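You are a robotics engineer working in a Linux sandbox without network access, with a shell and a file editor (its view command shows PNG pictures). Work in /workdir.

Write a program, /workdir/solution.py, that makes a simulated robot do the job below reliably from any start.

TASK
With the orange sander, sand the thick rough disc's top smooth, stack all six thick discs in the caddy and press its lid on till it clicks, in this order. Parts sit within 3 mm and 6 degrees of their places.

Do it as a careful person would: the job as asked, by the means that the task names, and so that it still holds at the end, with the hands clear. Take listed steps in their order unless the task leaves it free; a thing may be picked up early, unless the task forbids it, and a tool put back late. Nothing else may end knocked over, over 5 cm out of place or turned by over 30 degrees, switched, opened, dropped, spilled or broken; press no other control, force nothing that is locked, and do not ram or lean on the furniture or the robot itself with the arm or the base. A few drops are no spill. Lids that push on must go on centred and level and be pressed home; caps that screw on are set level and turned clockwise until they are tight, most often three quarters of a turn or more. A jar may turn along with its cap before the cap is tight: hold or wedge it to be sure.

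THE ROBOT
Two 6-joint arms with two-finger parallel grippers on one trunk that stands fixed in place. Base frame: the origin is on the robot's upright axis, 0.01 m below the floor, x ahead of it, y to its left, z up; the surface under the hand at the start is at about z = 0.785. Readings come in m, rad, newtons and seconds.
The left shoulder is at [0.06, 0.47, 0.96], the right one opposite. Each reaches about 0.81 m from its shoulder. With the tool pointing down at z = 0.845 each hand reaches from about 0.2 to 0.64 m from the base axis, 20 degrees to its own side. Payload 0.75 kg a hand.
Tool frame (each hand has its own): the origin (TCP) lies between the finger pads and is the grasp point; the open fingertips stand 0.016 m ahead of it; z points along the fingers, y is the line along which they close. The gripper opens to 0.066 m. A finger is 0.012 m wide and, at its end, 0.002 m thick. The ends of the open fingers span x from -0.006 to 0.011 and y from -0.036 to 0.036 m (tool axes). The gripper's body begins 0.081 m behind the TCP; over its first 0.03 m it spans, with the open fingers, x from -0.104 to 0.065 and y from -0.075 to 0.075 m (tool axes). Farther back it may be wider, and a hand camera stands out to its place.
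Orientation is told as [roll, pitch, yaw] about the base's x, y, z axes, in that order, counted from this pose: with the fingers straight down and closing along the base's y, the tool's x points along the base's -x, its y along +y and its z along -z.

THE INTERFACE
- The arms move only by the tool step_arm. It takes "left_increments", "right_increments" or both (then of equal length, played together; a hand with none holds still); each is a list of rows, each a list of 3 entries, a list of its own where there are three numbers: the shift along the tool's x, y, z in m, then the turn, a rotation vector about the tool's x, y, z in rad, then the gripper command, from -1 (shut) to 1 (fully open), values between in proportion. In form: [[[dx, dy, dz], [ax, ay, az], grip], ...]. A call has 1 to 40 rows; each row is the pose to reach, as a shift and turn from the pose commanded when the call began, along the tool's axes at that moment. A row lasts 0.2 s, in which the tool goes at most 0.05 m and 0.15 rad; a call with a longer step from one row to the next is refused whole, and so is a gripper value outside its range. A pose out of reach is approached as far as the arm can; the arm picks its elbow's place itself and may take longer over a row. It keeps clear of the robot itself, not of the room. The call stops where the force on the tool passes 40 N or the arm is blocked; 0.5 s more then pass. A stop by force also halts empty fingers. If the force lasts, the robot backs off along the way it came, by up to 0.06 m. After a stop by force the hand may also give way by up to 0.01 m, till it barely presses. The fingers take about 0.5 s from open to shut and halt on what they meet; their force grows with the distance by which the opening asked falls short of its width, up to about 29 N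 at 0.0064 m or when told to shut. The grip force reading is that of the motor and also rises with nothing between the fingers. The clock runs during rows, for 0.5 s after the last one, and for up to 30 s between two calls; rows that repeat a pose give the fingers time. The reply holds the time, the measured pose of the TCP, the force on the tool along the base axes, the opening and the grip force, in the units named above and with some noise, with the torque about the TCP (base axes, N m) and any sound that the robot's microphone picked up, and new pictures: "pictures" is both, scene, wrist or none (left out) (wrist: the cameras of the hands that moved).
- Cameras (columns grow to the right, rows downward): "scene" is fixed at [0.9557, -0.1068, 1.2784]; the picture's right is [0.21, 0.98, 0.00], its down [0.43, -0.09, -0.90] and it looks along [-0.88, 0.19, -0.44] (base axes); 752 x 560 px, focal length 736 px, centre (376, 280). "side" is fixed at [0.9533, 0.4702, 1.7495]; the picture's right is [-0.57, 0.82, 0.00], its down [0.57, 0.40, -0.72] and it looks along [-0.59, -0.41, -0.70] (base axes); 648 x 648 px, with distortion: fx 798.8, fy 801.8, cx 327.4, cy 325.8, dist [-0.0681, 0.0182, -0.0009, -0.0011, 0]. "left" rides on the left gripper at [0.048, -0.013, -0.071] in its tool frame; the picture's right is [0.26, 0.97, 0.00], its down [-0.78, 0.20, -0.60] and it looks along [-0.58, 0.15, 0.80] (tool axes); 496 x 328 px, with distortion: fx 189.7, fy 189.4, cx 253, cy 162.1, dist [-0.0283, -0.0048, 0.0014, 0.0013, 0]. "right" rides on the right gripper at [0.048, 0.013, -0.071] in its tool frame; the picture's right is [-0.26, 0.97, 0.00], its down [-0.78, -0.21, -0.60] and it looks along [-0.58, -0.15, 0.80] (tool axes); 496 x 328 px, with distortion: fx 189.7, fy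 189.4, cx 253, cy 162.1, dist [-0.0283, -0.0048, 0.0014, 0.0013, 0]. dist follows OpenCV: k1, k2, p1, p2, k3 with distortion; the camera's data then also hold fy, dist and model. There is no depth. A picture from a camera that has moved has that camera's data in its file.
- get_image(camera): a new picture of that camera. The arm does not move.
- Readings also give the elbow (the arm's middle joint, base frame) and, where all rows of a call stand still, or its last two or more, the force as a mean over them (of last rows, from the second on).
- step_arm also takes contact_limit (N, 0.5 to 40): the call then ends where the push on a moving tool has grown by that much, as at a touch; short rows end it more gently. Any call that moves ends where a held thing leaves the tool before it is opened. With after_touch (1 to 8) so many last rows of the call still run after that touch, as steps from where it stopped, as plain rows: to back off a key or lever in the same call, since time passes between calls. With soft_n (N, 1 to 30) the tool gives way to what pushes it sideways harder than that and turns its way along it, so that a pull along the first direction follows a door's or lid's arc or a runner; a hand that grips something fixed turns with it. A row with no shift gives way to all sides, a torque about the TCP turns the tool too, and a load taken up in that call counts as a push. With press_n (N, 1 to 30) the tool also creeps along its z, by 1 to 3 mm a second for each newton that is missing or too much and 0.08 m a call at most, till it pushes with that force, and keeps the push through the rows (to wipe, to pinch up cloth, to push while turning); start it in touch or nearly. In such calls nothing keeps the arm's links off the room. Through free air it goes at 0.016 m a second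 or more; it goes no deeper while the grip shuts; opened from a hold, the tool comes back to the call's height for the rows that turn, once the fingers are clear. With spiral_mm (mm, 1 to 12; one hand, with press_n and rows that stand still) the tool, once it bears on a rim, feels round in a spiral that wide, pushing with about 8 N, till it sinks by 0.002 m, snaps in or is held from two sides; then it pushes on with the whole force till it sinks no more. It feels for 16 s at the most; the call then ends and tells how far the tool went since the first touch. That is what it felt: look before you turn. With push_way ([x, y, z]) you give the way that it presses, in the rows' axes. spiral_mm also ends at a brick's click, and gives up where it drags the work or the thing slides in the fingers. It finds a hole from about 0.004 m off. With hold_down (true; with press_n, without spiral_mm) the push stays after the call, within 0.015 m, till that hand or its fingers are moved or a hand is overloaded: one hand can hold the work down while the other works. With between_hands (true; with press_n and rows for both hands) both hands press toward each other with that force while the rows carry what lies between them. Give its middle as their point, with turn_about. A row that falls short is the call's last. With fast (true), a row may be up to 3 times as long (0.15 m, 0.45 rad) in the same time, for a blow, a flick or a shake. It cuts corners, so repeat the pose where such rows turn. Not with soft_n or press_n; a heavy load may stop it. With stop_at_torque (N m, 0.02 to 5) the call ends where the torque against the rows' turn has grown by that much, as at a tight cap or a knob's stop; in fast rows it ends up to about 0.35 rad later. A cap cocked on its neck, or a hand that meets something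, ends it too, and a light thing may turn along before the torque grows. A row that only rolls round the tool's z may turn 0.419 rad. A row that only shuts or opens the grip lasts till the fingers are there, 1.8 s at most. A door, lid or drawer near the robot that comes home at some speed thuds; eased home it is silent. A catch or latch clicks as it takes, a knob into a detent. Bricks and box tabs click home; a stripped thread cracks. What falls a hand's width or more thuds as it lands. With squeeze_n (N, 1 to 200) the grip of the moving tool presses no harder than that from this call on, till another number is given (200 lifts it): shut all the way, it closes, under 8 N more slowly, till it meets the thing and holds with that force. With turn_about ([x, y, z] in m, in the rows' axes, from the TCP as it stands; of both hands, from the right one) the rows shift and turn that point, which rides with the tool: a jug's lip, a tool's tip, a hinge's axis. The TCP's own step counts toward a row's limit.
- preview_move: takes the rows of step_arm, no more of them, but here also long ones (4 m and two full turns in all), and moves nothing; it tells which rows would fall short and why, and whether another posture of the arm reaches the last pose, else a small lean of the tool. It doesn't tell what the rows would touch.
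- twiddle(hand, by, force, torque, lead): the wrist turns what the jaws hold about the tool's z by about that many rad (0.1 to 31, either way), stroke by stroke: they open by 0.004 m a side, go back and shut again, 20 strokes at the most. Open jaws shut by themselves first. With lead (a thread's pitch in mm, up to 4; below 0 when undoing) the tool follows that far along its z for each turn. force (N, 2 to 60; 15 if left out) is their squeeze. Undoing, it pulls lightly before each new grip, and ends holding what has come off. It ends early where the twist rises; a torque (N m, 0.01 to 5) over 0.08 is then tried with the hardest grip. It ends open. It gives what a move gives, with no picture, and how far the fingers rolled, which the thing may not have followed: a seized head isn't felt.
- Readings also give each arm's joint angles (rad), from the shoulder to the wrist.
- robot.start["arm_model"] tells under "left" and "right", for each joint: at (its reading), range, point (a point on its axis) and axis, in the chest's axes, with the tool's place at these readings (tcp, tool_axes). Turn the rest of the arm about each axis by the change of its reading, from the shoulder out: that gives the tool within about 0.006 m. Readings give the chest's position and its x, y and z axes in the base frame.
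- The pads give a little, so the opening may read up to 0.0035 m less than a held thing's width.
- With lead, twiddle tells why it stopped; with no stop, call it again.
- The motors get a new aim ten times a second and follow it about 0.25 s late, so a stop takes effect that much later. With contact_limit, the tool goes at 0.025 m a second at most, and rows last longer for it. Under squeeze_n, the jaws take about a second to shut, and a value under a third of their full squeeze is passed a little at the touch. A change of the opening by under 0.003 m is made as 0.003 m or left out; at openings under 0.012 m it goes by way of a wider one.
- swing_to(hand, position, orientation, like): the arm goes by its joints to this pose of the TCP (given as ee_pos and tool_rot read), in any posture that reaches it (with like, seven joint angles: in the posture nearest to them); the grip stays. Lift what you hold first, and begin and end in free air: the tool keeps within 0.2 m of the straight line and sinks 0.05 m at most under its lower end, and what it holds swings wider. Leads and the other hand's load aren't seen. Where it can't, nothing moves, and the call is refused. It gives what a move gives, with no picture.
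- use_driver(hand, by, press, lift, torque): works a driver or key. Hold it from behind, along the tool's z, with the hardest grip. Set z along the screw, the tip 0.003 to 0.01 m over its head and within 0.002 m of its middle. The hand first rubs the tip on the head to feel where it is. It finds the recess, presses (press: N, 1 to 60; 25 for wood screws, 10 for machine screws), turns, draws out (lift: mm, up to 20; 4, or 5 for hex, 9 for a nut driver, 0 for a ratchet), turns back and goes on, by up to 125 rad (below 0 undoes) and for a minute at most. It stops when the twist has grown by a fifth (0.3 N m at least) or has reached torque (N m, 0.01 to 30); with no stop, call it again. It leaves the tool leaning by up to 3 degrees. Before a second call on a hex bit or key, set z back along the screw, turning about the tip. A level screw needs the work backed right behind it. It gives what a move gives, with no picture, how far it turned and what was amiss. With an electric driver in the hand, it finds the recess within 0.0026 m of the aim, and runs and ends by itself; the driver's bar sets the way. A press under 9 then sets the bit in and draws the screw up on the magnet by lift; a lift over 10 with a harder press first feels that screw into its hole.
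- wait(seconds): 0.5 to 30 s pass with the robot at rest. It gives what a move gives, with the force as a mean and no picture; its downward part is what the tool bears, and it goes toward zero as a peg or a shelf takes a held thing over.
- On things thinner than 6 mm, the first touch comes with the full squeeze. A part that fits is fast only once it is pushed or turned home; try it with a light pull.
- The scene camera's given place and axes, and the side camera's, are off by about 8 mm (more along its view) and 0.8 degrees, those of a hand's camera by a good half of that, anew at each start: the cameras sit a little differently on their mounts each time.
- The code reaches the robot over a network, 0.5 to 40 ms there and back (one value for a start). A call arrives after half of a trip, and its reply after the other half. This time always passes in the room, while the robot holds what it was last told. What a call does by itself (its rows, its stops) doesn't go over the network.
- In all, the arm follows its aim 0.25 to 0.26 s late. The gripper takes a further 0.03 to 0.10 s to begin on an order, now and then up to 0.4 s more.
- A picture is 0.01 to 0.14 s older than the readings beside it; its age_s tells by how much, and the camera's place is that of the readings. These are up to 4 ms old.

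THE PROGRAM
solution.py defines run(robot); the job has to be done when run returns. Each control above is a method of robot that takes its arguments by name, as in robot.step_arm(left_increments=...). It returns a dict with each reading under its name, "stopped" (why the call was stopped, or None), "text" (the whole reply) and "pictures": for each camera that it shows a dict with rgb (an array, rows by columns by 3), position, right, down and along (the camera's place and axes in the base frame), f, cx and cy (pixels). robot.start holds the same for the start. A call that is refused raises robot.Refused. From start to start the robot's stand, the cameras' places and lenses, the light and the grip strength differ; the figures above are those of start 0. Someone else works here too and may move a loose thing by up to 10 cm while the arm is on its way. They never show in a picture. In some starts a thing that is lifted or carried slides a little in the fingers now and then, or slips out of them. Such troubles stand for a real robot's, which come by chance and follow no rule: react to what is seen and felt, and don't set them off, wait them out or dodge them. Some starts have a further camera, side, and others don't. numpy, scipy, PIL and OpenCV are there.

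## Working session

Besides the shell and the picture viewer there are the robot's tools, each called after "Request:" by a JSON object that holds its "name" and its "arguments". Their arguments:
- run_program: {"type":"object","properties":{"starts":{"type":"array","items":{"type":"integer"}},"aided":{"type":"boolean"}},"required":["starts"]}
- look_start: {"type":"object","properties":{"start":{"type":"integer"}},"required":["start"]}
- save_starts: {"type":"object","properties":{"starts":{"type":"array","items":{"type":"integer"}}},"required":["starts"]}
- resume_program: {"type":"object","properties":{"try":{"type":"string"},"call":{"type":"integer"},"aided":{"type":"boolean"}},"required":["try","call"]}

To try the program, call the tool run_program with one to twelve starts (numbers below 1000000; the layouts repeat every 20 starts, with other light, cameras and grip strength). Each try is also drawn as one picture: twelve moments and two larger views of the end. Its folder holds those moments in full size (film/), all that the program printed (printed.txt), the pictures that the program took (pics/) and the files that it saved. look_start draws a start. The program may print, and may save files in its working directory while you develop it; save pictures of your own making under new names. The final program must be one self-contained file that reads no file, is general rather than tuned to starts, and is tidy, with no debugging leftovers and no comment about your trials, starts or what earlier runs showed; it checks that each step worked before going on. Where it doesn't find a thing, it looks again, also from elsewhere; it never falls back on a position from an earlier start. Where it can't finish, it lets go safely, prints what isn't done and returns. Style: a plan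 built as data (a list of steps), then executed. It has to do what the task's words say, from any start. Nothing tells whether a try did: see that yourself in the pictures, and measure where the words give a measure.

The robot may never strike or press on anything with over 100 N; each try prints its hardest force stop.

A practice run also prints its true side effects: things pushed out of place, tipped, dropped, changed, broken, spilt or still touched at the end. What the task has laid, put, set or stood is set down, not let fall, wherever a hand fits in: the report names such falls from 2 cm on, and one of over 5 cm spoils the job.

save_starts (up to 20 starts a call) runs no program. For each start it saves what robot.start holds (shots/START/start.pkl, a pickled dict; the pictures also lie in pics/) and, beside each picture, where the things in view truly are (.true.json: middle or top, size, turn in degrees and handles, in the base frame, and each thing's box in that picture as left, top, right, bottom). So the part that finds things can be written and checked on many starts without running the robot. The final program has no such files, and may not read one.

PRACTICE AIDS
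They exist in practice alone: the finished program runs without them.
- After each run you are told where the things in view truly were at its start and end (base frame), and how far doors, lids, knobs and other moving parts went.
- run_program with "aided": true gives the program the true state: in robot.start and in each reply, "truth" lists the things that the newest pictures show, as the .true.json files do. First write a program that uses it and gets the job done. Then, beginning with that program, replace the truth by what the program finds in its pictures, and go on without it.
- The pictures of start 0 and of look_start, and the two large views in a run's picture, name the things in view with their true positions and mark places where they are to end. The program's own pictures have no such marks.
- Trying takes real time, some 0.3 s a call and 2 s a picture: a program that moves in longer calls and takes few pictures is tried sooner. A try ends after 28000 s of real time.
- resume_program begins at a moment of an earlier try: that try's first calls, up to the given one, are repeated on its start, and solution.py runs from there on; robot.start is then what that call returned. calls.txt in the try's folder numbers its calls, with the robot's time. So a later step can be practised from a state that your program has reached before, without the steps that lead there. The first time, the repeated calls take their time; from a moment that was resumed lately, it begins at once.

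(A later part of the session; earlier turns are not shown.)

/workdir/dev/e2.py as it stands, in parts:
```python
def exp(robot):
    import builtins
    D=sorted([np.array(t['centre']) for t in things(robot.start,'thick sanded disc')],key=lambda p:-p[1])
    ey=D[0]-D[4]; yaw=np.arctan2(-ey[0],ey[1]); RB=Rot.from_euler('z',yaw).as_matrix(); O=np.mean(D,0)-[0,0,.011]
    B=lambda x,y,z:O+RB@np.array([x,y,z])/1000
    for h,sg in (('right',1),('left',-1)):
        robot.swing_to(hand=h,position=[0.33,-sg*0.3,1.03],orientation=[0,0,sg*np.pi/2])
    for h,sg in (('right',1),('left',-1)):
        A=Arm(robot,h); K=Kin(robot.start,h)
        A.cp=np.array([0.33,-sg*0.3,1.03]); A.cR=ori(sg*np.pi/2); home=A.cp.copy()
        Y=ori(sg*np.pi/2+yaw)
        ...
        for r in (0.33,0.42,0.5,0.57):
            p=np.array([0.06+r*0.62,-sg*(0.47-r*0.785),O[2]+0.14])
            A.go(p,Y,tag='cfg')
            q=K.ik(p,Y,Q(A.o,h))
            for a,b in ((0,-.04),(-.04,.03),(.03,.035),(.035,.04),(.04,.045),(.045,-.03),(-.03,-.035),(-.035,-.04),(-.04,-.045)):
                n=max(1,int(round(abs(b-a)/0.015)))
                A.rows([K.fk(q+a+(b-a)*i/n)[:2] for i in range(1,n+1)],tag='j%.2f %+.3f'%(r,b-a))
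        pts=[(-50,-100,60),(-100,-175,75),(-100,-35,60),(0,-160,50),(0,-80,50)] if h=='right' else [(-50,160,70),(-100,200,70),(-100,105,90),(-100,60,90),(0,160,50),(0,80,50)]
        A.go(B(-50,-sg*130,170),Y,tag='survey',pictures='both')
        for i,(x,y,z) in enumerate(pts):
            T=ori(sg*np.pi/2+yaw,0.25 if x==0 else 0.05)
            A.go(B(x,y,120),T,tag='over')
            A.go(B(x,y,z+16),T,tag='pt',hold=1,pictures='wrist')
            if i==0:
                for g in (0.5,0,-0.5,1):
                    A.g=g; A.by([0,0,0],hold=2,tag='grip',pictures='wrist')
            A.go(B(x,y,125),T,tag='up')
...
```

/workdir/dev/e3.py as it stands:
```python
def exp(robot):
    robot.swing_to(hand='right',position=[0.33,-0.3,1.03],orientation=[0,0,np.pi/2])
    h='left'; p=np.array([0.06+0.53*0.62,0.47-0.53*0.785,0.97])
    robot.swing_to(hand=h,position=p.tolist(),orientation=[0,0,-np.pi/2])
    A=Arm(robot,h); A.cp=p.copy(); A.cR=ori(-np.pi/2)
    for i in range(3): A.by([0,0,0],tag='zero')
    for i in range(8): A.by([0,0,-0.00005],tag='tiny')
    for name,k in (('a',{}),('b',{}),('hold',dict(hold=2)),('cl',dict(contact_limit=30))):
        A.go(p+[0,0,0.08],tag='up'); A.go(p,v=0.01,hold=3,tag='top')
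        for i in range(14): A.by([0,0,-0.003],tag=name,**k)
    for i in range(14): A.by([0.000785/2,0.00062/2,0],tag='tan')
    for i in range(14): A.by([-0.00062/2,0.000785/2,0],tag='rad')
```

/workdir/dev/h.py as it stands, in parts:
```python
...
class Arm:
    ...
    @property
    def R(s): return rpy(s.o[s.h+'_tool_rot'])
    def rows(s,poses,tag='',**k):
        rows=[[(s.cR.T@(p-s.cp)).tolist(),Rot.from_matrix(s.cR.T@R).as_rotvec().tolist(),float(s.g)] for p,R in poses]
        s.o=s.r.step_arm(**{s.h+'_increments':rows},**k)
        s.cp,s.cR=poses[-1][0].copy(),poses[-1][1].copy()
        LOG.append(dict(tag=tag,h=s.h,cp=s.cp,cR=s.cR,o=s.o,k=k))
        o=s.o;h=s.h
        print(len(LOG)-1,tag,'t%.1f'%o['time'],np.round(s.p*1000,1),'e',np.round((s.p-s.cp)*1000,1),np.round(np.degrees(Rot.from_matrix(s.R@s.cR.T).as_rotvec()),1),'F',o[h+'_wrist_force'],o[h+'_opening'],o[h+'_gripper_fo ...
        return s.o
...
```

View /workdir/v/z.png

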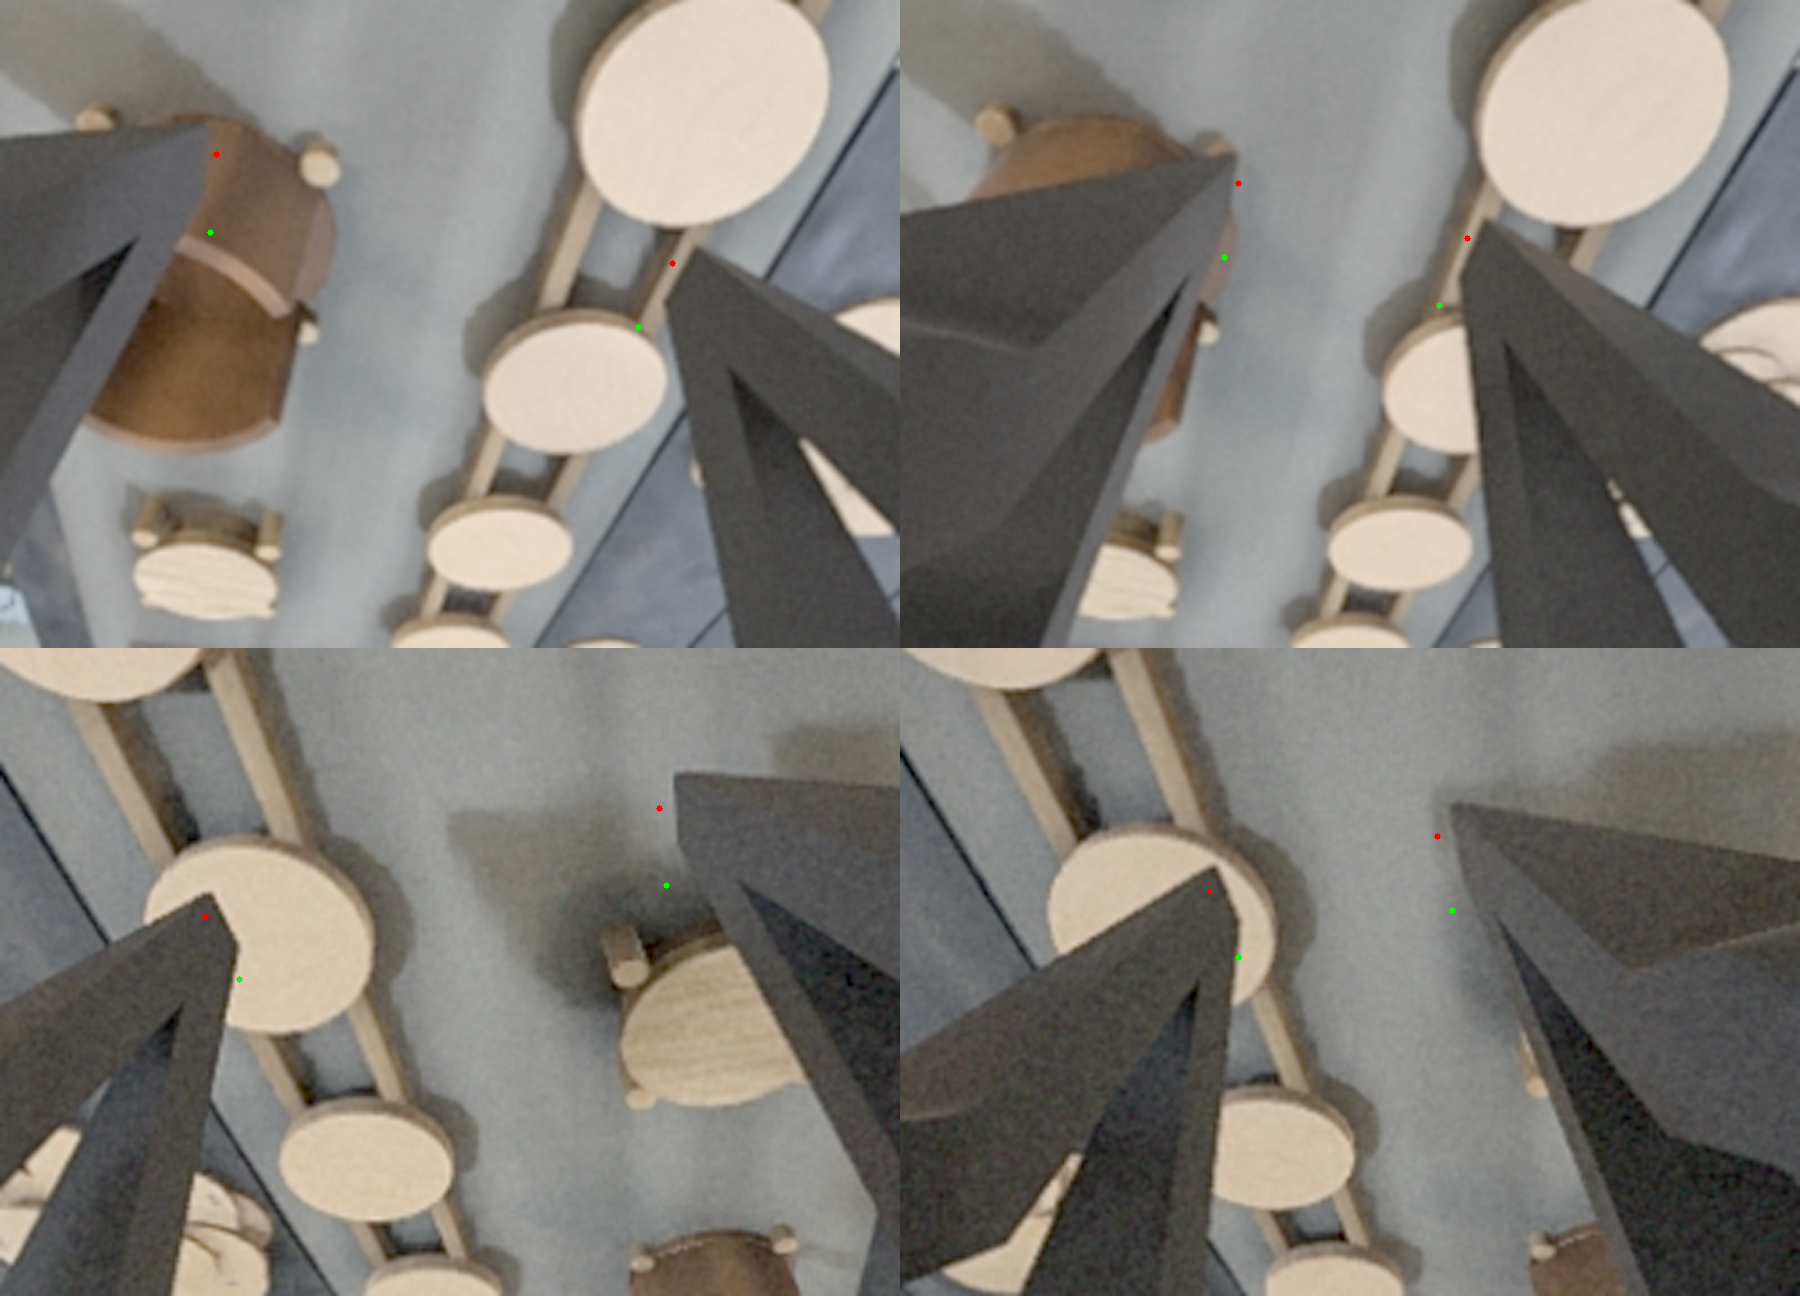

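```bash
mkdir -p /workdir/src; cd /workdir; cat > src/a_geom.py <<'E'
import itertools

import cv2
import numpy as np
from scipy.spatial.transform import Rotation


class Trouble(Exception):
    """A step could not be done."""


# --------------------------------------------------------------------------
# Poses: 4 x 4 matrices, lengths in millimetres
# --------------------------------------------------------------------------

UP = np.array([0.0, 0.0, 1.0])
inv = np.linalg.inv
norm = np.linalg.norm


def turn(vector):
    return Rotation.from_rotvec(vector).as_matrix()


def turn_of(matrix):
    return Rotation.from_matrix(matrix[:3, :3]).as_rotvec()


def pose(place=(0, 0, 0), axes=np.eye(3)):
    result = np.eye(4)
    result[:3, :3], result[:3, 3] = axes, place
    return result


def carry(frame, points):
    return np.asarray(points, float) @ frame[:3, :3].T + frame[:3, 3]


def nudged(frame, step):
    """The frame after a shift and a turn along its own axes."""
    return frame @ pose(step[:3], turn(step[3:]))


def step_between(first, second):
    relative = inv(first) @ second
    return np.r_[relative[:3, 3], turn_of(relative)]


def shifted(frame, by):
    return pose(by) @ frame


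def slant(frame):
    """Angle between the frame's z axis and the vertical, in degrees."""
    return np.degrees(np.arccos(np.clip(frame[2, 2], -1, 1)))


def heading(frame):
    return np.arctan2(frame[1, 0], frame[0, 0])


# --------------------------------------------------------------------------
# Solids: they give points on their edges and tell where rays enter them
# --------------------------------------------------------------------------

NOTHING, GREY, WOOD, PALE, BLACK = range(5)


def line(start, end, spacing=2.5):
    """Points along a straight edge, and the piece of edge that each stands for."""
    start, end = np.array(start, float), np.array(end, float)
    count = max(1, round(norm(end - start) / spacing))
    piece = (end - start) / count
    return start + np.outer(np.arange(count) + 0.5, piece), np.tile(piece, (count, 1))


def arc(x, y, z, radius, first=0.0, last=2 * np.pi):
    count = max(6, round(radius * (last - first) / 2.0))
    piece = (last - first) / count
    angle = first + piece * (np.arange(count) + 0.5)
    cos, sin = radius * np.cos(angle), radius * np.sin(angle)
    return np.c_[x + cos, y + sin, z + 0 * cos], piece * np.c_[-sin, cos, 0 * cos]


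def cross_tube(origin, rays, radius):
    """Where rays enter and leave an endless upright tube (nan if they miss it)."""
    a = np.maximum(rays[:, 0] ** 2 + rays[:, 1] ** 2, 1e-12)
    b = rays[:, :2] @ origin[:2]
    square = b * b - a * (origin[:2] @ origin[:2] - radius ** 2)
    root = np.sqrt(np.where(square > 0, square, np.nan))
    return (-b - root) / a, (-b + root) / a


def cross_slab(start, rays, low, high):
    rays = np.where(np.abs(rays) < 1e-9, 1e-9, rays)
    a, b = (low - start) / rays, (high - start) / rays
    return np.minimum(a, b), np.maximum(a, b)


def flank_angles(eye, radius):
    """Where an upright tube's outline lies, seen from the eye."""
    far = norm(eye[:2])
    if far <= radius:
        return []
    return [np.arctan2(eye[1], eye[0]) + side * np.arccos(radius / far) for side in (-1, 1)]


class Cylinder:
    def __init__(self, radius, low, high, x=0.0, y=0.0, top=WOOD):
        self.radius, self.low, self.high, self.top = radius, low, high, top
        self.foot = np.array([x, y, 0.0])

    def edges(self, eye):
        found = [arc(*self.foot[:2], z, self.radius) for z in (self.low, self.high)]
        for angle in flank_angles(eye - self.foot, self.radius):
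            at = self.foot + self.radius * np.array([np.cos(angle), np.sin(angle), 0])
            found.append(line(at + self.low * UP, at + self.high * UP))
        return found

    def hit(self, eye, rays):
        side_in, side_out = cross_tube(eye - self.foot, rays, self.radius)
        face_in, face_out = cross_slab(eye[2], rays[:, 2], self.low, self.high)
        enter = np.maximum(side_in, face_in)
        met = (enter < np.minimum(side_out, face_out)) & (enter > 0)
        return np.where(met, enter, np.inf), np.where(face_in > side_in, self.top, WOOD)


class Box:
    def __init__(self, low, high, top=WOOD, sides=WOOD, spacing=3.0):
        self.low, self.high = np.array(low, float), np.array(high, float)
        self.top, self.sides = top, sides
        corners = list(itertools.product(*zip(low, high)))
        self.lines = [line(a, b, spacing) for a, b in itertools.combinations(corners, 2)
                      if np.count_nonzero(np.subtract(a, b)) == 1]

    def edges(self, eye):
        return self.lines

    def hit(self, eye, rays):
        (x0, x1), (y0, y1), (z0, z1) = (cross_slab(eye[i], rays[:, i], self.low[i], self.high[i]) for i in range(3))
        enter = np.maximum(np.maximum(x0, y0), z0)
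        met = (enter < np.minimum(np.minimum(x1, y1), z1)) & (enter > 0)
        return np.where(met, enter, np.inf), np.where(enter == z0, self.top, self.sides)


class SlottedTube:
    """An upright tube with two slots that face along x."""

    def __init__(self, inner, outer, low, high, half_slot):
        self.inner, self.outer, self.low, self.high, self.half_slot = inner, outer, low, high, half_slot

    def edges(self, eye):
        found = []
        for first in (self.half_slot, np.pi + self.half_slot):
            last = first + np.pi - 2 * self.half_slot
            for radius in (self.inner, self.outer):
                found.append(arc(0, 0, self.high, radius, first, last))
                found += [self.upright(radius, angle) for angle in (first, last)]
        return found + [self.upright(self.outer, angle) for angle in flank_angles(eye, self.outer)]

    def upright(self, radius, angle):
        x, y = radius * np.cos(angle), radius * np.sin(angle)
        return line((x, y, self.low), (x, y, self.high))

    def hit(self, eye, rays):
        face_in, face_out = cross_slab(eye[2], rays[:, 2], self.low, self.high)
        outer_in, outer_out = cross_tube(eye, rays, self.outer)
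        inner_in, inner_out = cross_tube(eye, rays, self.inner)
        nearest = np.full(len(rays), np.inf)
        for wall in (-1, 1):
            enter, leave = np.maximum(face_in, outer_in), np.minimum(face_out, outer_out)
            for end in (-1, 1):
                inward = np.array([end * np.sin(self.half_slot), wall * np.cos(self.half_slot), 0])
                end_in, end_out = cross_slab(eye @ inward, rays @ inward, 0, 1e4)
                enter, leave = np.maximum(enter, end_in), np.minimum(leave, end_out)
            enter = np.where((inner_in < enter) & (enter < inner_out), inner_out, enter)
            nearest = np.minimum(nearest, np.where((enter < leave) & (enter > 0), enter, np.inf))
        return nearest, WOOD


class Finger:
    """A tapering finger in the tool frame, with the jaws shut."""

    TIP_Z, TIP_X, TIP_Y = 16.0, (-3.0, 7.0), (0.0, 1.0)
    BACK_EDGE, FACE_EDGE = (0.27, 0.3), (-0.17, 0.06)

    def __init__(self, side):
        self.mirror = np.array([1.0, side, 1.0])

    def edges(self, eye):
        far, near = (np.array([x, self.TIP_Y[0], self.TIP_Z]) for x in self.TIP_X)
        back = np.array([self.TIP_X[1], self.TIP_Y[1], self.TIP_Z])
        along_back, along_face = np.r_[self.BACK_EDGE, -1], np.r_[self.FACE_EDGE, -1]
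        ends = [(far + [1, 0, 0], near - [1, 0, 0]),
                (back + 2 * along_back, back + 40 * along_back),
                (far + 2 * along_face, far + 50 * along_face)]
        return [line(a * self.mirror, b * self.mirror, 1.0) for a, b in ends]

    def hit(self, eye, rays):
        """The finger is taken a little larger than it is."""
        eye, rays = eye * self.mirror - self.TIP_Z * UP, rays * self.mirror
        faces = [((0, 0, 1), 0.8), ((0, 0, -1), 95),
                 ((1, 0, self.BACK_EDGE[0] + 0.02), self.TIP_X[1] + 0.8),
                 ((-1, 0, 0.02 - self.FACE_EDGE[0]), 0.8 - self.TIP_X[0]),
                 ((0, 1, self.BACK_EDGE[1] + 0.04), self.TIP_Y[1] + 0.8),
                 ((0, -1, 0.02 - self.FACE_EDGE[1]), 0.8 - self.TIP_Y[0])]
        enter, leave = np.zeros(len(rays)), np.full(len(rays), np.inf)
        for outward, limit in faces:
            face_in, face_out = cross_slab(eye @ outward, rays @ outward, -1e4, limit)
            enter, leave = np.maximum(enter, face_in), np.minimum(leave, face_out)
        return np.where(enter < leave, enter, np.inf), BLACK


E
cat > src/b_vision.py <<'E'
# --------------------------------------------------------------------------
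# Pictures: the solids' edges are matched to the edges that a camera sees
# --------------------------------------------------------------------------

BRIGHTNESS, WARMTH = 0, 1


class Part:
    """A rigid thing and where it is believed to be, in the board's frame."""

    def __init__(self, name, solids, place=(0, 0, 0)):
        self.name, self.solids, self.pose = name, solids, pose(place)


def cast(parts, eye, rays):
    """For each ray: the distance to what it meets first, its look and the part's number."""
    depth = np.full(len(rays), np.inf)
    look, owner = np.full(len(rays), NOTHING), np.full(len(rays), -1)
    for number, part in enumerate(parts):
        own_eye, own_rays = carry(inv(part.pose), eye), rays @ part.pose[:3, :3]
        for solid in part.solids:
            distance, surface = solid.hit(own_eye, own_rays)
            nearer = distance < depth
            depth = np.where(nearer, distance, depth)
            look, owner = np.where(nearer, surface, look), np.where(nearer, number, owner)
    return depth, look, owner


class Outline:
    """Points on visible edges, each in the frame of its part."""

    def __init__(self, parts, owner, points, pieces, channel):
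        self.parts, self.owner, self.points, self.pieces, self.channel = parts, owner, points, pieces, channel

    def only(self, keep):
        return Outline(self.parts, self.owner[keep], self.points[keep], self.pieces[keep], self.channel[keep])

    def of(self, part):
        return self.owner == self.parts.index(part)

    def placed(self):
        frames = np.array([part.pose for part in self.parts])[self.owner]
        return (np.einsum("nij,nj->ni", frames[:, :3, :3], self.points) + frames[:, :3, 3],
                np.einsum("nij,nj->ni", frames[:, :3, :3], self.pieces))


class View:
    """One picture and its camera's pose in the board's frame."""

    def __init__(self, picture, camera_pose):
        self.pose = camera_pose
        self.rgb = np.asarray(picture["rgb"], np.float32)
        self.size = np.array(self.rgb.shape[1::-1])
        self.focal = np.array([picture["f"], picture.get("fy", picture["f"])], float)
        self.centre = np.array([picture["cx"], picture["cy"]], float) - 0.5
        self.lens = np.array(picture.get("dist", np.zeros(5)), float)
        red, green, blue = cv2.split(cv2.GaussianBlur(self.rgb, (0, 0), 0.7))
        self.channels = [0.5 * red + 0.4 * green + 0.1 * blue, red - blue]
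        self.level = np.percentile(self.channels[BRIGHTNESS][::4, ::4], 85)

    def project(self, points):
        own = carry(inv(self.pose), points)
        flat = np.clip(own[..., :2] / np.maximum(own[..., 2:], 1e-3), -1.7, 1.7)
        x, y = flat[..., 0], flat[..., 1]
        k1, k2, p1, p2, k3 = self.lens
        r2 = np.minimum(x * x + y * y, 3.5)
        swell = 1 + r2 * (k1 + r2 * (k2 + r2 * k3))
        bent = np.stack([x * swell + 2 * p1 * x * y + p2 * (r2 + 2 * x * x),
                         y * swell + 2 * p2 * x * y + p1 * (r2 + 2 * y * y)], -1)
        return bent * self.focal + self.centre

    def within(self, pixels, margin=4):
        return np.all((pixels > margin) & (pixels < self.size - 1 - margin), -1)

    def across(self, points, pieces):
        """Pixels of edge points, the way across the edge, the edge pieces' length in pixels,
        and how far a shift of each point moves its edge."""
        pixels = self.project(points)
        rates = np.stack([self.project(points + 0.1 * axis) - pixels for axis in np.eye(3)], -1) / 0.1
        along = np.einsum("nij,nj->ni", rates, pieces)
        length = np.maximum(norm(along, axis=1), 1e-9)
        normals = np.c_[along[:, 1], -along[:, 0]] / length[:, None]
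        return pixels, normals, length, np.einsum("ni,nij->nj", normals, rates)

    def sample(self, image, pixels):
        return cv2.remap(image, pixels.astype(np.float32), None, cv2.INTER_LINEAR, borderMode=cv2.BORDER_REPLICATE)

    def outline(self, parts):
        """The edges that should show clearly, turned so that their channel falls across them."""
        eye = self.pose[:3, 3]
        found = [(np.full(len(points), number), points, pieces)
                 for number, part in enumerate(parts) for solid in part.solids
                 for points, pieces in solid.edges(carry(inv(part.pose), eye))]
        owner, points, pieces = (np.concatenate(column) for column in zip(*found))
        edges = Outline(parts, owner, points, pieces, 0 * owner)
        edges = edges.only(self.within(self.project(edges.placed()[0])))
        points, pieces = edges.placed()
        rates = self.across(points, pieces)[3]
        one_pixel = rates / np.maximum(np.sum(rates ** 2, 1, keepdims=True), 1e-9)
        rays = np.concatenate([points + side * one_pixel - eye for side in (-2.2, -0.2, 0.2, 2.2)])
        depth, look, owner = (values.reshape(4, -1) for values in cast(parts, eye, rays))
        on_edge = (owner == edges.owner) & (np.abs(depth - 1) * norm(points - eye, axis=1) < 5)
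        clear = (on_edge[1] | on_edge[2]) & (look[0] == look[1]) & (look[2] == look[3]) & (look[1] != look[2])
        foremost = np.maximum(look[1], look[2])
        edges.channel = np.where(foremost == WOOD, WARMTH, BRIGHTNESS)
        edges.pieces = edges.pieces * np.where(look[1] > look[2], 1, -1)[:, None]
        return edges.only(clear & (foremost != BLACK))

    def contrast(self, pixels, normals, channel, reach):
        """How steeply each point's channel falls, every half pixel across its edge."""
        offsets = np.arange(-reach - 1, reach + 1.01, 0.5)
        spots = pixels[:, None] + offsets[:, None] * normals[:, None]
        along = np.c_[-normals[:, 1], normals[:, 0]][:, None]
        bright, warm = (sum(self.sample(image, spots + side * along) for side in (-1, 0, 1)) / 3
                        for image in self.channels)
        profile = np.where(channel[:, None] == WARMTH, 2 * warm, bright)
        return (profile[:, :-4] - profile[:, 4:]) / self.level

    def match(self, pixels, normals, channel, reach):
        """How far across each edge the picture's edge lies, and how clear it is (0 to 1)."""
        fall = self.contrast(pixels, normals, channel, reach)
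        offsets = np.arange(-reach, reach + 0.01, 0.5)[1:-1]
        before, here, after = fall[:, :-2], fall[:, 1:-1], fall[:, 2:]
        merit = np.where((here >= before) & (here > after), here, 0) / (1 + (2 * offsets / reach) ** 2)
        best = np.arange(len(fall)), merit.argmax(1)
        bend = np.minimum(before[best] - 2 * here[best] + after[best], -1e-6)
        found = offsets[best[1]] + np.clip(0.25 * (before[best] - after[best]) / bend, -0.5, 0.5)
        return found, np.clip((here[best] - 0.04) / 0.12, 0, 1) * (merit[best] > 0)

    def leverage(self, edges, movers):
        """How a nudge of each mover (this view or a part) moves the edges in the picture."""
        points, pieces = edges.placed()
        pixels, normals, length, rates = self.across(points, pieces)
        blocks = []
        for mover in movers:
            own_rates = rates @ mover.pose[:3, :3]
            block = np.c_[own_rates, np.cross(carry(inv(mover.pose), points), own_rates)]
            blocks.append(-block if mover is self else block * edges.of(mover)[:, None])
        return pixels, normals, np.minimum(length / 3, 1), np.hstack(blocks)

    def search(self, edges, mover, spread, reach):
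        """Moves the mover to where its edges fit best; spread's columns span the likely nudges."""
        if len(edges.owner) < 8:
            return
        pixels, normals, weight, lever = self.leverage(edges, [mover])
        fall = np.clip(self.contrast(pixels, normals, edges.channel, reach) / 0.35, 0, 1).astype(np.float32)
        lever, rows = lever @ spread, np.arange(len(fall))
        draws = np.random.default_rng(0).normal(size=(1200, spread.shape[1]))
        seeds = np.zeros((1, spread.shape[1]))
        for scale, blur in ((1.0, 5.0), (0.4, 3.0), (0.15, 1.5)):
            soft = cv2.GaussianBlur(fall, (0, 1), blur) * weight[:, None]
            tries = np.vstack([seeds, np.resize(seeds, draws.shape) + scale * draws])
            columns = np.clip(np.rint(2 * (tries @ lever.T + reach)).astype(int), 0, fall.shape[1] - 1)
            merit = soft[rows, columns].sum(1) / (1 + 0.01 * np.sum(tries ** 2, 1))
            seeds = tries[np.argsort(-merit)[:12]]
        mover.pose = nudged(mover.pose, spread @ seeds[0])

    def refine(self, edges, beliefs, reaches=(5, 3, 2)):
        """Fits the poses of the movers in beliefs, a dict of (expected pose, spread of nudges)."""
        if len(edges.owner) < 8:
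            return
        movers = list(beliefs)
        stiffness = np.zeros((6 * len(movers),) * 2)
        for i, (_, spread) in enumerate(beliefs.values()):
            stiffness[6 * i:6 * i + 6, 6 * i:6 * i + 6] = inv(spread @ spread.T)
        for reach in reaches:
            pixels, normals, weight, lever = self.leverage(edges, movers)
            found, clear = self.match(pixels, normals, edges.channel, reach)
            pull = np.concatenate([step_between(mover.pose, beliefs[mover][0]) for mover in movers])
            step = np.zeros(len(pull))
            for tolerance in (reach / 2, reach / 3, reach / 4, reach / 4):
                trust = weight * clear / (1 + ((found - lever @ step) / tolerance) ** 2) ** 1.5
                step = np.linalg.solve(lever.T * trust @ lever + stiffness, lever.T * trust @ found + stiffness @ pull)
            for i, mover in enumerate(movers):
                mover.pose = nudged(mover.pose, step[6 * i:6 * i + 6])

    def support(self, edges):
        """The share of these edges that the picture bears out."""
        if len(edges.owner) < 8:
            return 0.0
        pixels, normals, length, _ = self.across(*edges.placed())
        found, clear = self.match(pixels, normals, edges.channel, 3)
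        return np.average((np.abs(found) < 1.2) & (clear > 0.3), weights=np.minimum(length, 3))


def stated_pose(picture):
    """The camera's pose in the base frame, as the robot states it."""
    axes = np.array([picture["right"], picture["down"], picture["along"]]).T
    return pose(1000 * np.array(picture["position"]), Rotation.from_matrix(axes).as_matrix())


def spread_of(shift, degrees, pivot=(0, 0, 0)):
    """Likely nudges of a frame: shifts, and turns about a pivot."""
    spread = np.diag(np.r_[np.broadcast_to(shift, 3), np.radians(np.broadcast_to(degrees, 3))])
    spread[:3, 3:] = np.cross(pivot, spread[3:, 3:].T).T
    return spread


E
cat > dev/fing.py <<'E'
import sys,pickle,glob
exec(open('src/a_geom.py').read()+open('src/b_vision.py').read())
from scipy.optimize import least_squares
np.set_printoptions(suppress=True,linewidth=200,precision=3)
R0=np.diag([-1.,1,-1])
def tool(o,h): return pose(1000*np.array(o[h+'_ee_pos']),Rotation.from_euler('xyz',o[h+'_tool_rot']).as_matrix()@R0)
def setp(p):
    Finger.TIP_X=(p[0],p[1]);Finger.TIP_Y=(p[2],p[3]);Finger.BACK_EDGE=(p[4],p[5]);Finger.FACE_EDGE=(p[6],p[7])
def fedges(w):
    P=[];T=[]
    for s in (-1,1):
        for (p,t),k in zip(Finger(s).edges(None),(1,1,-1)):
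            P.append(p+[0,s*w,0]);T.append(t*s*k*SG)
    P=np.vstack(P);T=np.vstack(T)
    return Outline([Part('f',[])],np.zeros(len(P),int),P,T,np.zeros(len(P),int))
SG=-1
p=np.array([-3,7,0,1,.27,.3,-.17,.06])
if len(sys.argv)>1: p=np.array(eval(sys.argv[1]))
setp(p)
G=[]
for f in sorted(glob.glob('runs/003*/log.pkl')):
    D=pickle.load(open(f,'rb'))
    for h in('left','right'):
        E0=inv(tool(D['start'],h))@stated_pose(D['start']['pictures'][h])
        vs=[(View(l['o']['pictures'][h],E0),l['o'][h+'_opening']*500) for l in D['log'] if l['tag']=='grip' and l['h']==h]
        v,w=vs[1]; v.search(fedges(w),v,spread_of(3,.4),30)
        G.append([E0,step_between(E0,v.pose),vs])
for reach in (10,8,5,3,2,2):
    M=[]
    for E0,d,vs in G:
        for v,w in vs:
            v.pose=nudged(E0,d); e=fedges(w); px,n,_,_=v.across(*e.placed()); f,c=v.match(px,n,e.channel,reach); M.append((px+n*f[:,None],n,c,np.array([len(a) for a,b in Finger(1).edges(None)]*2)))
    def res(x):
        setp(x[:8]); out=[];k=0
        ed=[(p[0]-0,p[-1],s) for s in(-1,1) for p,t in Finger(s).edges(None)]
        for i,(E0,_,vs) in enumerate(G):
            d=x[8+6*i:14+6*i]; out.append(d/np.r_[3,3,3,[.006]*3]*.7)
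            for v,w in vs:
                v.pose=nudged(E0,d); m,n,c,cnt=M[k];k+=1
                P=np.vstack([np.linspace(a,b,q)+[0,s*w,0] for (a,b,s),q in zip(ed,cnt)])
                r=((v.project(P)-m)*n).sum(1); sc=reach/4
                out.append(c*np.sign(r)*sc*np.sqrt(np.log1p((r/sc)**2))*.7)
        return np.concatenate(out)
    r=least_squares(res,np.r_[p,np.concatenate([g[1] for g in G])],x_scale='jac',max_nfev=8)
    p=r.x[:8]; setp(p)
    for i,g in enumerate(G): g[1]=r.x[8+6*i:14+6*i]
    print(reach,r.cost,p)
print(np.array([g[1] for g in G])*[1,1,1,57.3,57.3,57.3])
ims=[]
for E0,d,vs in G:
    v,w=vs[0]; v.pose=nudged(E0,d); im=cv2.resize(((v.rgb[...,::-1]/255)**.6*255).astype('uint8'),None,fx=2,fy=2,interpolation=cv2.INTER_CUBIC)
    for u in v.project(fedges(w).points): cv2.circle(im,tuple(np.rint(u*2+.5).astype(int).tolist()),1,(0,255,0),-1)
    ims.append(im[150:600,200:800])
cv2.imwrite('v/z.png',np.vstack([np.hstack(ims[:3]),np.hstack(ims[3:6])]))
E
python3 dev/fing.py
```

```text
10 1574.9300941827341 [-1.122  8.623 -0.142  1.455  0.206  0.432 -0.352  0.102]
8 943.2156234960763 [-1.62   8.108 -0.04   2.136  0.198  0.445 -0.372  0.105]
5 272.51094326258726 [-1.824  7.892 -0.007  2.328  0.203  0.433 -0.364  0.102]
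3 112.58430597881137 [-1.788  7.91  -0.013  2.319  0.204  0.432 -0.363  0.102]
2 74.00651679648014 [-1.771  7.92  -0.016  2.306  0.204  0.432 -0.363  0.101]
2 72.63950752511636 [-1.771  7.922 -0.017  2.306  0.204  0.432 -0.363  0.101]
[[ -2.733  -5.472   2.915  -0.151  -0.008  -0.169]
 [  2.98    3.701  -7.324  -0.039  -0.359   0.03 ]
 [ -0.099   0.119   4.87   -0.386  -0.047  -0.089]
 [ -0.91    2.968 -14.08    0.056  -0.096  -0.302]
 [ -6.921   5.311   0.242  -0.39    0.191  -0.181]
 [  0.052  -0.425  -0.43    0.431  -0.444  -0.162]
 [  0.189   2.16   -4.884  -0.074   0.132  -0.105]
 [ -1.667   1.846   0.499   0.124  -0.148   0.244]]
```

View /workdir/v/z.png

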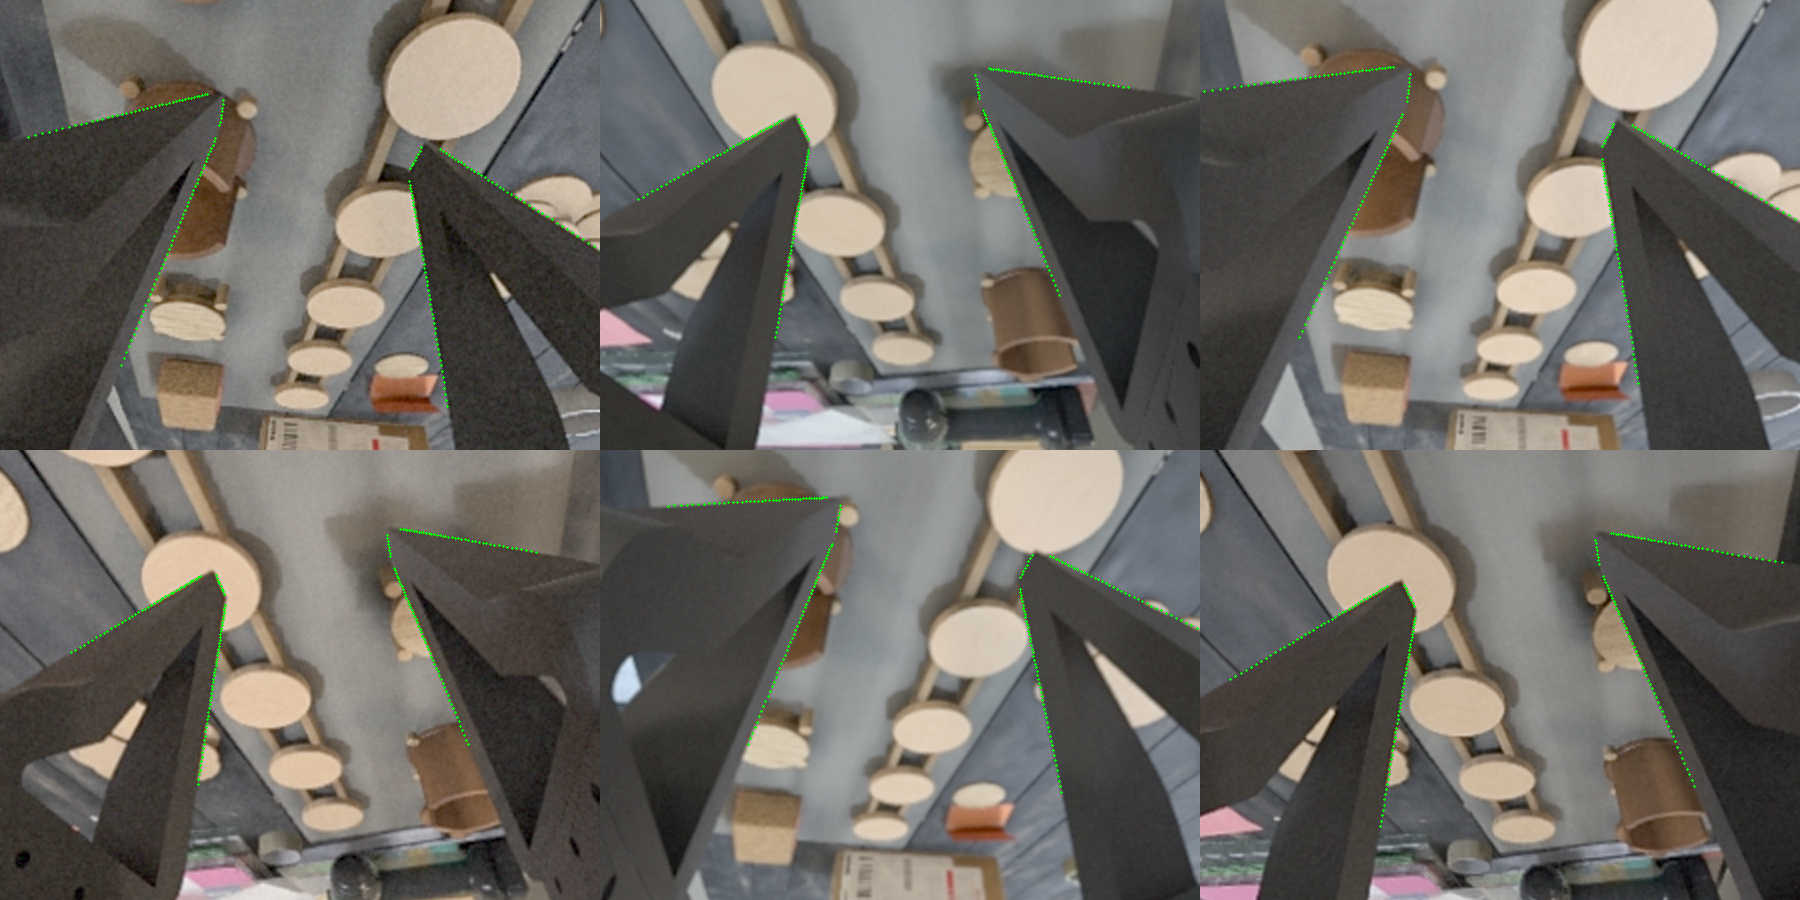

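```bash
cd /workdir; python3 - <<'E'
s=open('src/a_geom.py').read()
s=s.replace("16.0, (-3.0, 7.0), (0.0, 1.0)","16.0, (-1.7, 8.0), (0.0, 2.3)").replace("(0.27, 0.3), (-0.17, 0.06)","(0.204, 0.432), (-0.363, 0.101)")
s=s.replace("""        ends = [(far + [1, 0, 0], near - [1, 0, 0]),
                (back + 2 * along_back, back + 40 * along_back),
                (far + 2 * along_face, far + 50 * along_face)]
        return [line(a * self.mirror, b * self.mirror, 1.0) for a, b in ends]
""","""        ends = np.array([(near - [1, 0, 0], far + [1, 0, 0]),
                         (back + 40 * along_back, back + 2 * along_back),
                         (far + 2 * along_face, far + 50 * along_face)]) * self.mirror
        return [line(*pair[::int(self.mirror[1])], 1.0) for pair in ends]
""")
open('src/a_geom.py','w').write(s)
E
cat > dev/geo.py <<'E'
import sys,pickle,glob,time
exec(open('src/a_geom.py').read()+open('src/b_vision.py').read())
np.set_printoptions(suppress=True,linewidth=200,precision=2)
R0=np.diag([-1.,1,-1])
def tool(o,h): return pose(1000*np.array(o[h+'_ee_pos']),Rotation.from_euler('xyz',o[h+'_tool_rot']).as_matrix()@R0)
def fedges(w):
    L=[(p+[0,s*w,0],t) for s in (-1,1) for p,t in Finger(s).edges(None)]
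    P=np.vstack([a for a,b in L]);T=np.vstack([b for a,b in L])
    return Outline([Part('f',[])],np.zeros(len(P),int),P,T,np.zeros(len(P),int))
exec(open('dev/model.py').read())
def draw(v,e):
    im=cv2.resize(((v.rgb[...,::-1]/255)**.7*255).astype('uint8'),None,fx=2,fy=2,interpolation=cv2.INTER_CUBIC)
    for u,c in zip(v.project(e.placed()[0]),e.channel): cv2.circle(im,tuple(np.rint(u*2+.5).astype(int).tolist()),1,(0,255,0) if c else (0,0,255),-1)
    return im
ims=[];acc={};allv=[]
for f in sorted(glob.glob('runs/003*/log.pkl')):
    D=pickle.load(open(f,'rb'))
    d=sorted([np.array(t['centre'])*1000 for t in D['start']['truth'] if t['name']=='thick sanded disc'],key=lambda p:-p[1]); ey=d[0]-d[4]
    B=pose(np.mean(d,0)-[0,0,11],turn(UP*np.arctan2(-ey[0],ey[1])))
    for h in('left','right'):
        E0=inv(tool(D['start'],h))@stated_pose(D['start']['pictures'][h])
        l=[l for l in D['log'] if l['tag']=='grip' and l['h']==h][1]
        v=View(l['o']['pictures'][h],E0); e=fedges(l['o'][h+'_opening']*500); sp=spread_of([3.5,3.5,6],.4)
        v.search(e,v,sp,40); v.search(e,v,sp*.4,20); v.refine(e,{v:(E0,sp)},(8,5,3,2)); E=v.pose
        print(f,h,step_between(E0,E),v.support(e))
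        for l in D['log']:
            if l['h']!=h or l['tag'] not in('pt','survey'): continue
            o=l['o']; T=inv(B)@tool(o,h); v=View(o['pictures'][h],T@E); parts=model()
            if 'start1' in f: parts=[p for p in parts if 'lid' not in p.name]
            fs=[Part('f',[Finger(s)]) for s in(-1,1)]
            def ol():
                for s,p in zip((-1,1),fs): p.pose=v.pose@inv(E)@pose([0,s*o[h+'_opening']*500,0])
                return v.outline(parts+fs)
            t0=time.time(); sp=spread_of(4,2.5,inv(E)[:3,3])
            v.search(ol(),v,sp,40); e=ol(); v.search(e,v,sp*.3,15); v.refine(e,{v:(T@E,sp)},(8,5)); e=ol(); v.refine(e,{v:(T@E,sp)},(4,3,2))
            Tt=v.pose@inv(E)
            if len(sys.argv)>1: print('  ',T[:3,3].round(),'dp',Tt[:3,3]-T[:3,3],'dR',np.degrees(turn_of(Tt@inv(T))),'sup %.2f'%v.support(e),len(e.owner),'%.2fs'%(time.time()-t0))
            ims.append(draw(v,e)); allv.append((v,e))
# joint linear fit of the dimensions
names=[];rows=[]
def basis(p,P):
    s=p.solids[0]; Z=np.zeros(len(P)); out={}
    if isinstance(s,Box):
        for i in range(3):
            u=(P[:,i]-s.low[i])/(s.high[i]-s.low[i]); out['lo%d'%i]=np.outer(1-u,np.eye(3)[i]); out['hi%d'%i]=np.outer(u,np.eye(3)[i])
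    else:
        c=P-getattr(s,'foot',0); rad=np.c_[c[:,:2],Z]; rr=norm(rad,axis=1)[:,None]; rad/=rr; u=(P[:,2]-s.low)/(s.high-s.low)
        if isinstance(s,SlottedTube):
            o=rr>s.outer-.1; out['ro']=rad*o; out['ri']=rad*~o; out['slot']=np.cross(UP,rad)*np.sign(P[:,0]*P[:,1])[:,None]*rr*np.pi/180
        else: out['r']=rad
        out['lo']=np.outer(1-u,UP); out['hi']=np.outer(u,UP)
        if 'peg' in p.name: out['out']=np.tile(np.sign(s.foot),(len(P),1))
    return out
H={};g={}
for v,e in allv:
    px,n,w,lev=v.leverage(e,[v]); f,c=v.match(px,n,e.channel,4); rates=v.across(*e.placed())[3]; cols={}
    for i,p in enumerate(e.parts):
        m=e.owner==i
        if m.any():
            for k,b in basis(p,e.points[m]).items(): cols.setdefault(p.name+'.'+k,np.zeros(len(m)))[m]=(rates[m]*b).sum(1)
    rows.append((cols,lev,f,w*c))
names=sorted({k for r in rows for k in r[0]}); x=np.zeros(len(names)); res=[r[2] for r in rows]
for it in range(12):
    H=np.diag([1e4 if k=='disc.hi' else .5 for k in names]); g=np.zeros(len(names)); keep=[]
    for (cols,lev,f,w),r in zip(rows,res):
        A=np.array([cols.get(k,0*f) for k in names]).T; W=w/(1+(r/max(.6,2-it*.2))**2)**1.5
        Pj=np.linalg.solve(lev.T*W@lev,lev.T*W); A=A-lev@(Pj@A); f2=f-lev@(Pj@f); H+=A.T*W@A; g+=A.T*W@f2; keep.append((A,f2))
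    x=np.linalg.solve(H,g); res=[f-A@x for A,f in keep]
print(np.median(np.abs(np.concatenate(res))))
for k,gp in itertools.groupby(zip(names,x),key=lambda a:a[0].split('.')[0]): print(k,' '.join('%s %+.2f'%(a.split('.')[1],b) for a,b in gp))
cv2.imwrite('v/z.png',np.vstack([np.hstack([ims[2],ims[3]]),np.hstack([ims[9],ims[11]])]))
E
cat > dev/model.py <<'E'
def model():
    P=[Part('board',[Box((-158,-240,-18),(42,240,0),GREY,NOTHING,6)])]
    P+=[Part('rail%d'%s,[Box((s*12-3,-195,0),(s*12+3,195,8))]) for s in(-1,1)]
    P+=[Part('ped',[Cylinder(20,0,12)],(-100,-35,0)),Part('rough',[Cylinder(25,0,6,top=PALE)],(-100,-35,12))]
    for a in(-1,1):
        for b in(-1,1):
            P+=[Part('ppeg',[Cylinder(4,0,15,21.2*a,21.2*b)],(-100,-35,0)),Part('cpeg',[Cylinder(4,0,7,24.5*a,24.5*b)],(-100,105,0))]
    P+=[Part('disc',[Cylinder(25,0,6,top=PALE)],(0,y,8)) for y in range(-160,161,80)]
    P+=[Part('cfloor',[Cylinder(30,0,4)],(-100,105,0)),Part('cwall',[SlottedTube(27,30,4,48,np.radians(30))],(-100,105,0))]
    P+=[Part('lidplug',[Cylinder(26,0,6)],(-100,200,0)),Part('lidplate',[Cylinder(30,6,12)],(-100,200,0)),Part('lidknob',[Cylinder(10,12,27)],(-100,200,0))]
    P+=[Part('sander',[Box((-26,-42.5,0),(26,42.5,31))],(-100,-175,0))]
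    return P
E
python3 dev/geo.py
```

```text
runs/003_start0/log.pkl left [-1.   -6.69  7.53 -0.   -0.01  0.01] 0.875126416732338
runs/003_start0/log.pkl right [ 2.29  3.57 -7.1   0.    0.   -0.  ] 0.7115744524933644
runs/003_start1/log.pkl left [-0.12  0.31  4.57 -0.   -0.   -0.  ] 0.8107394288588663
runs/003_start1/log.pkl right [ -0.79   2.84 -14.33  -0.    -0.    -0.  ] 0.7910465939642328
runs/003_start6/log.pkl left [-6.53  5.26  0.74 -0.   -0.   -0.  ] 0.7639749169562117
runs/003_start6/log.pkl right [-0.23 -0.65 -0.58  0.01 -0.   -0.  ] 0.8131119231743339
runs/003_start9/log.pkl left [ 0.23  2.16 -4.9   0.    0.   -0.  ] 0.9049408739698982
runs/003_start9/log.pkl right [-1.67  1.86  0.27  0.   -0.    0.  ] 0.8987952136742628
0.17853369502548166
board hi0 -0.22 hi1 -0.20 hi2 -0.67 lo0 +0.48 lo1 +0.37 lo2 -0.00
cfloor hi +0.64 lo +0.82 r -0.16
cpeg hi -0.37 lo +1.16 out -0.14 r -0.15
cwall hi -0.13 lo -0.00 ri -0.89 ro -0.32 slot +2.70
disc hi -0.00 lo +0.24 r -0.25
lidknob hi -0.89 lo -0.00 r -0.59
lidplate hi -1.78 lo +0.79 r -0.14
lidplug hi +0.00 lo +2.20 r -0.83
ped hi +0.00 lo -0.29 r -0.41
ppeg hi +0.17 lo +0.95 out -0.38 r -0.20
rail-1 hi0 -2.02 hi1 +0.41 hi2 -0.18 lo0 -2.03 lo1 -0.00 lo2 +1.02
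rail1 hi0 +1.91 hi1 +0.27 hi2 -0.16 lo0 +3.35 lo1 -0.11 lo2 -1.18
rough hi -0.21 lo +1.51 r -0.17
sander hi0 -0.43 hi1 -0.55 hi2 -1.51 lo0 +0.91 lo1 +0.25 lo2 +2.12
```

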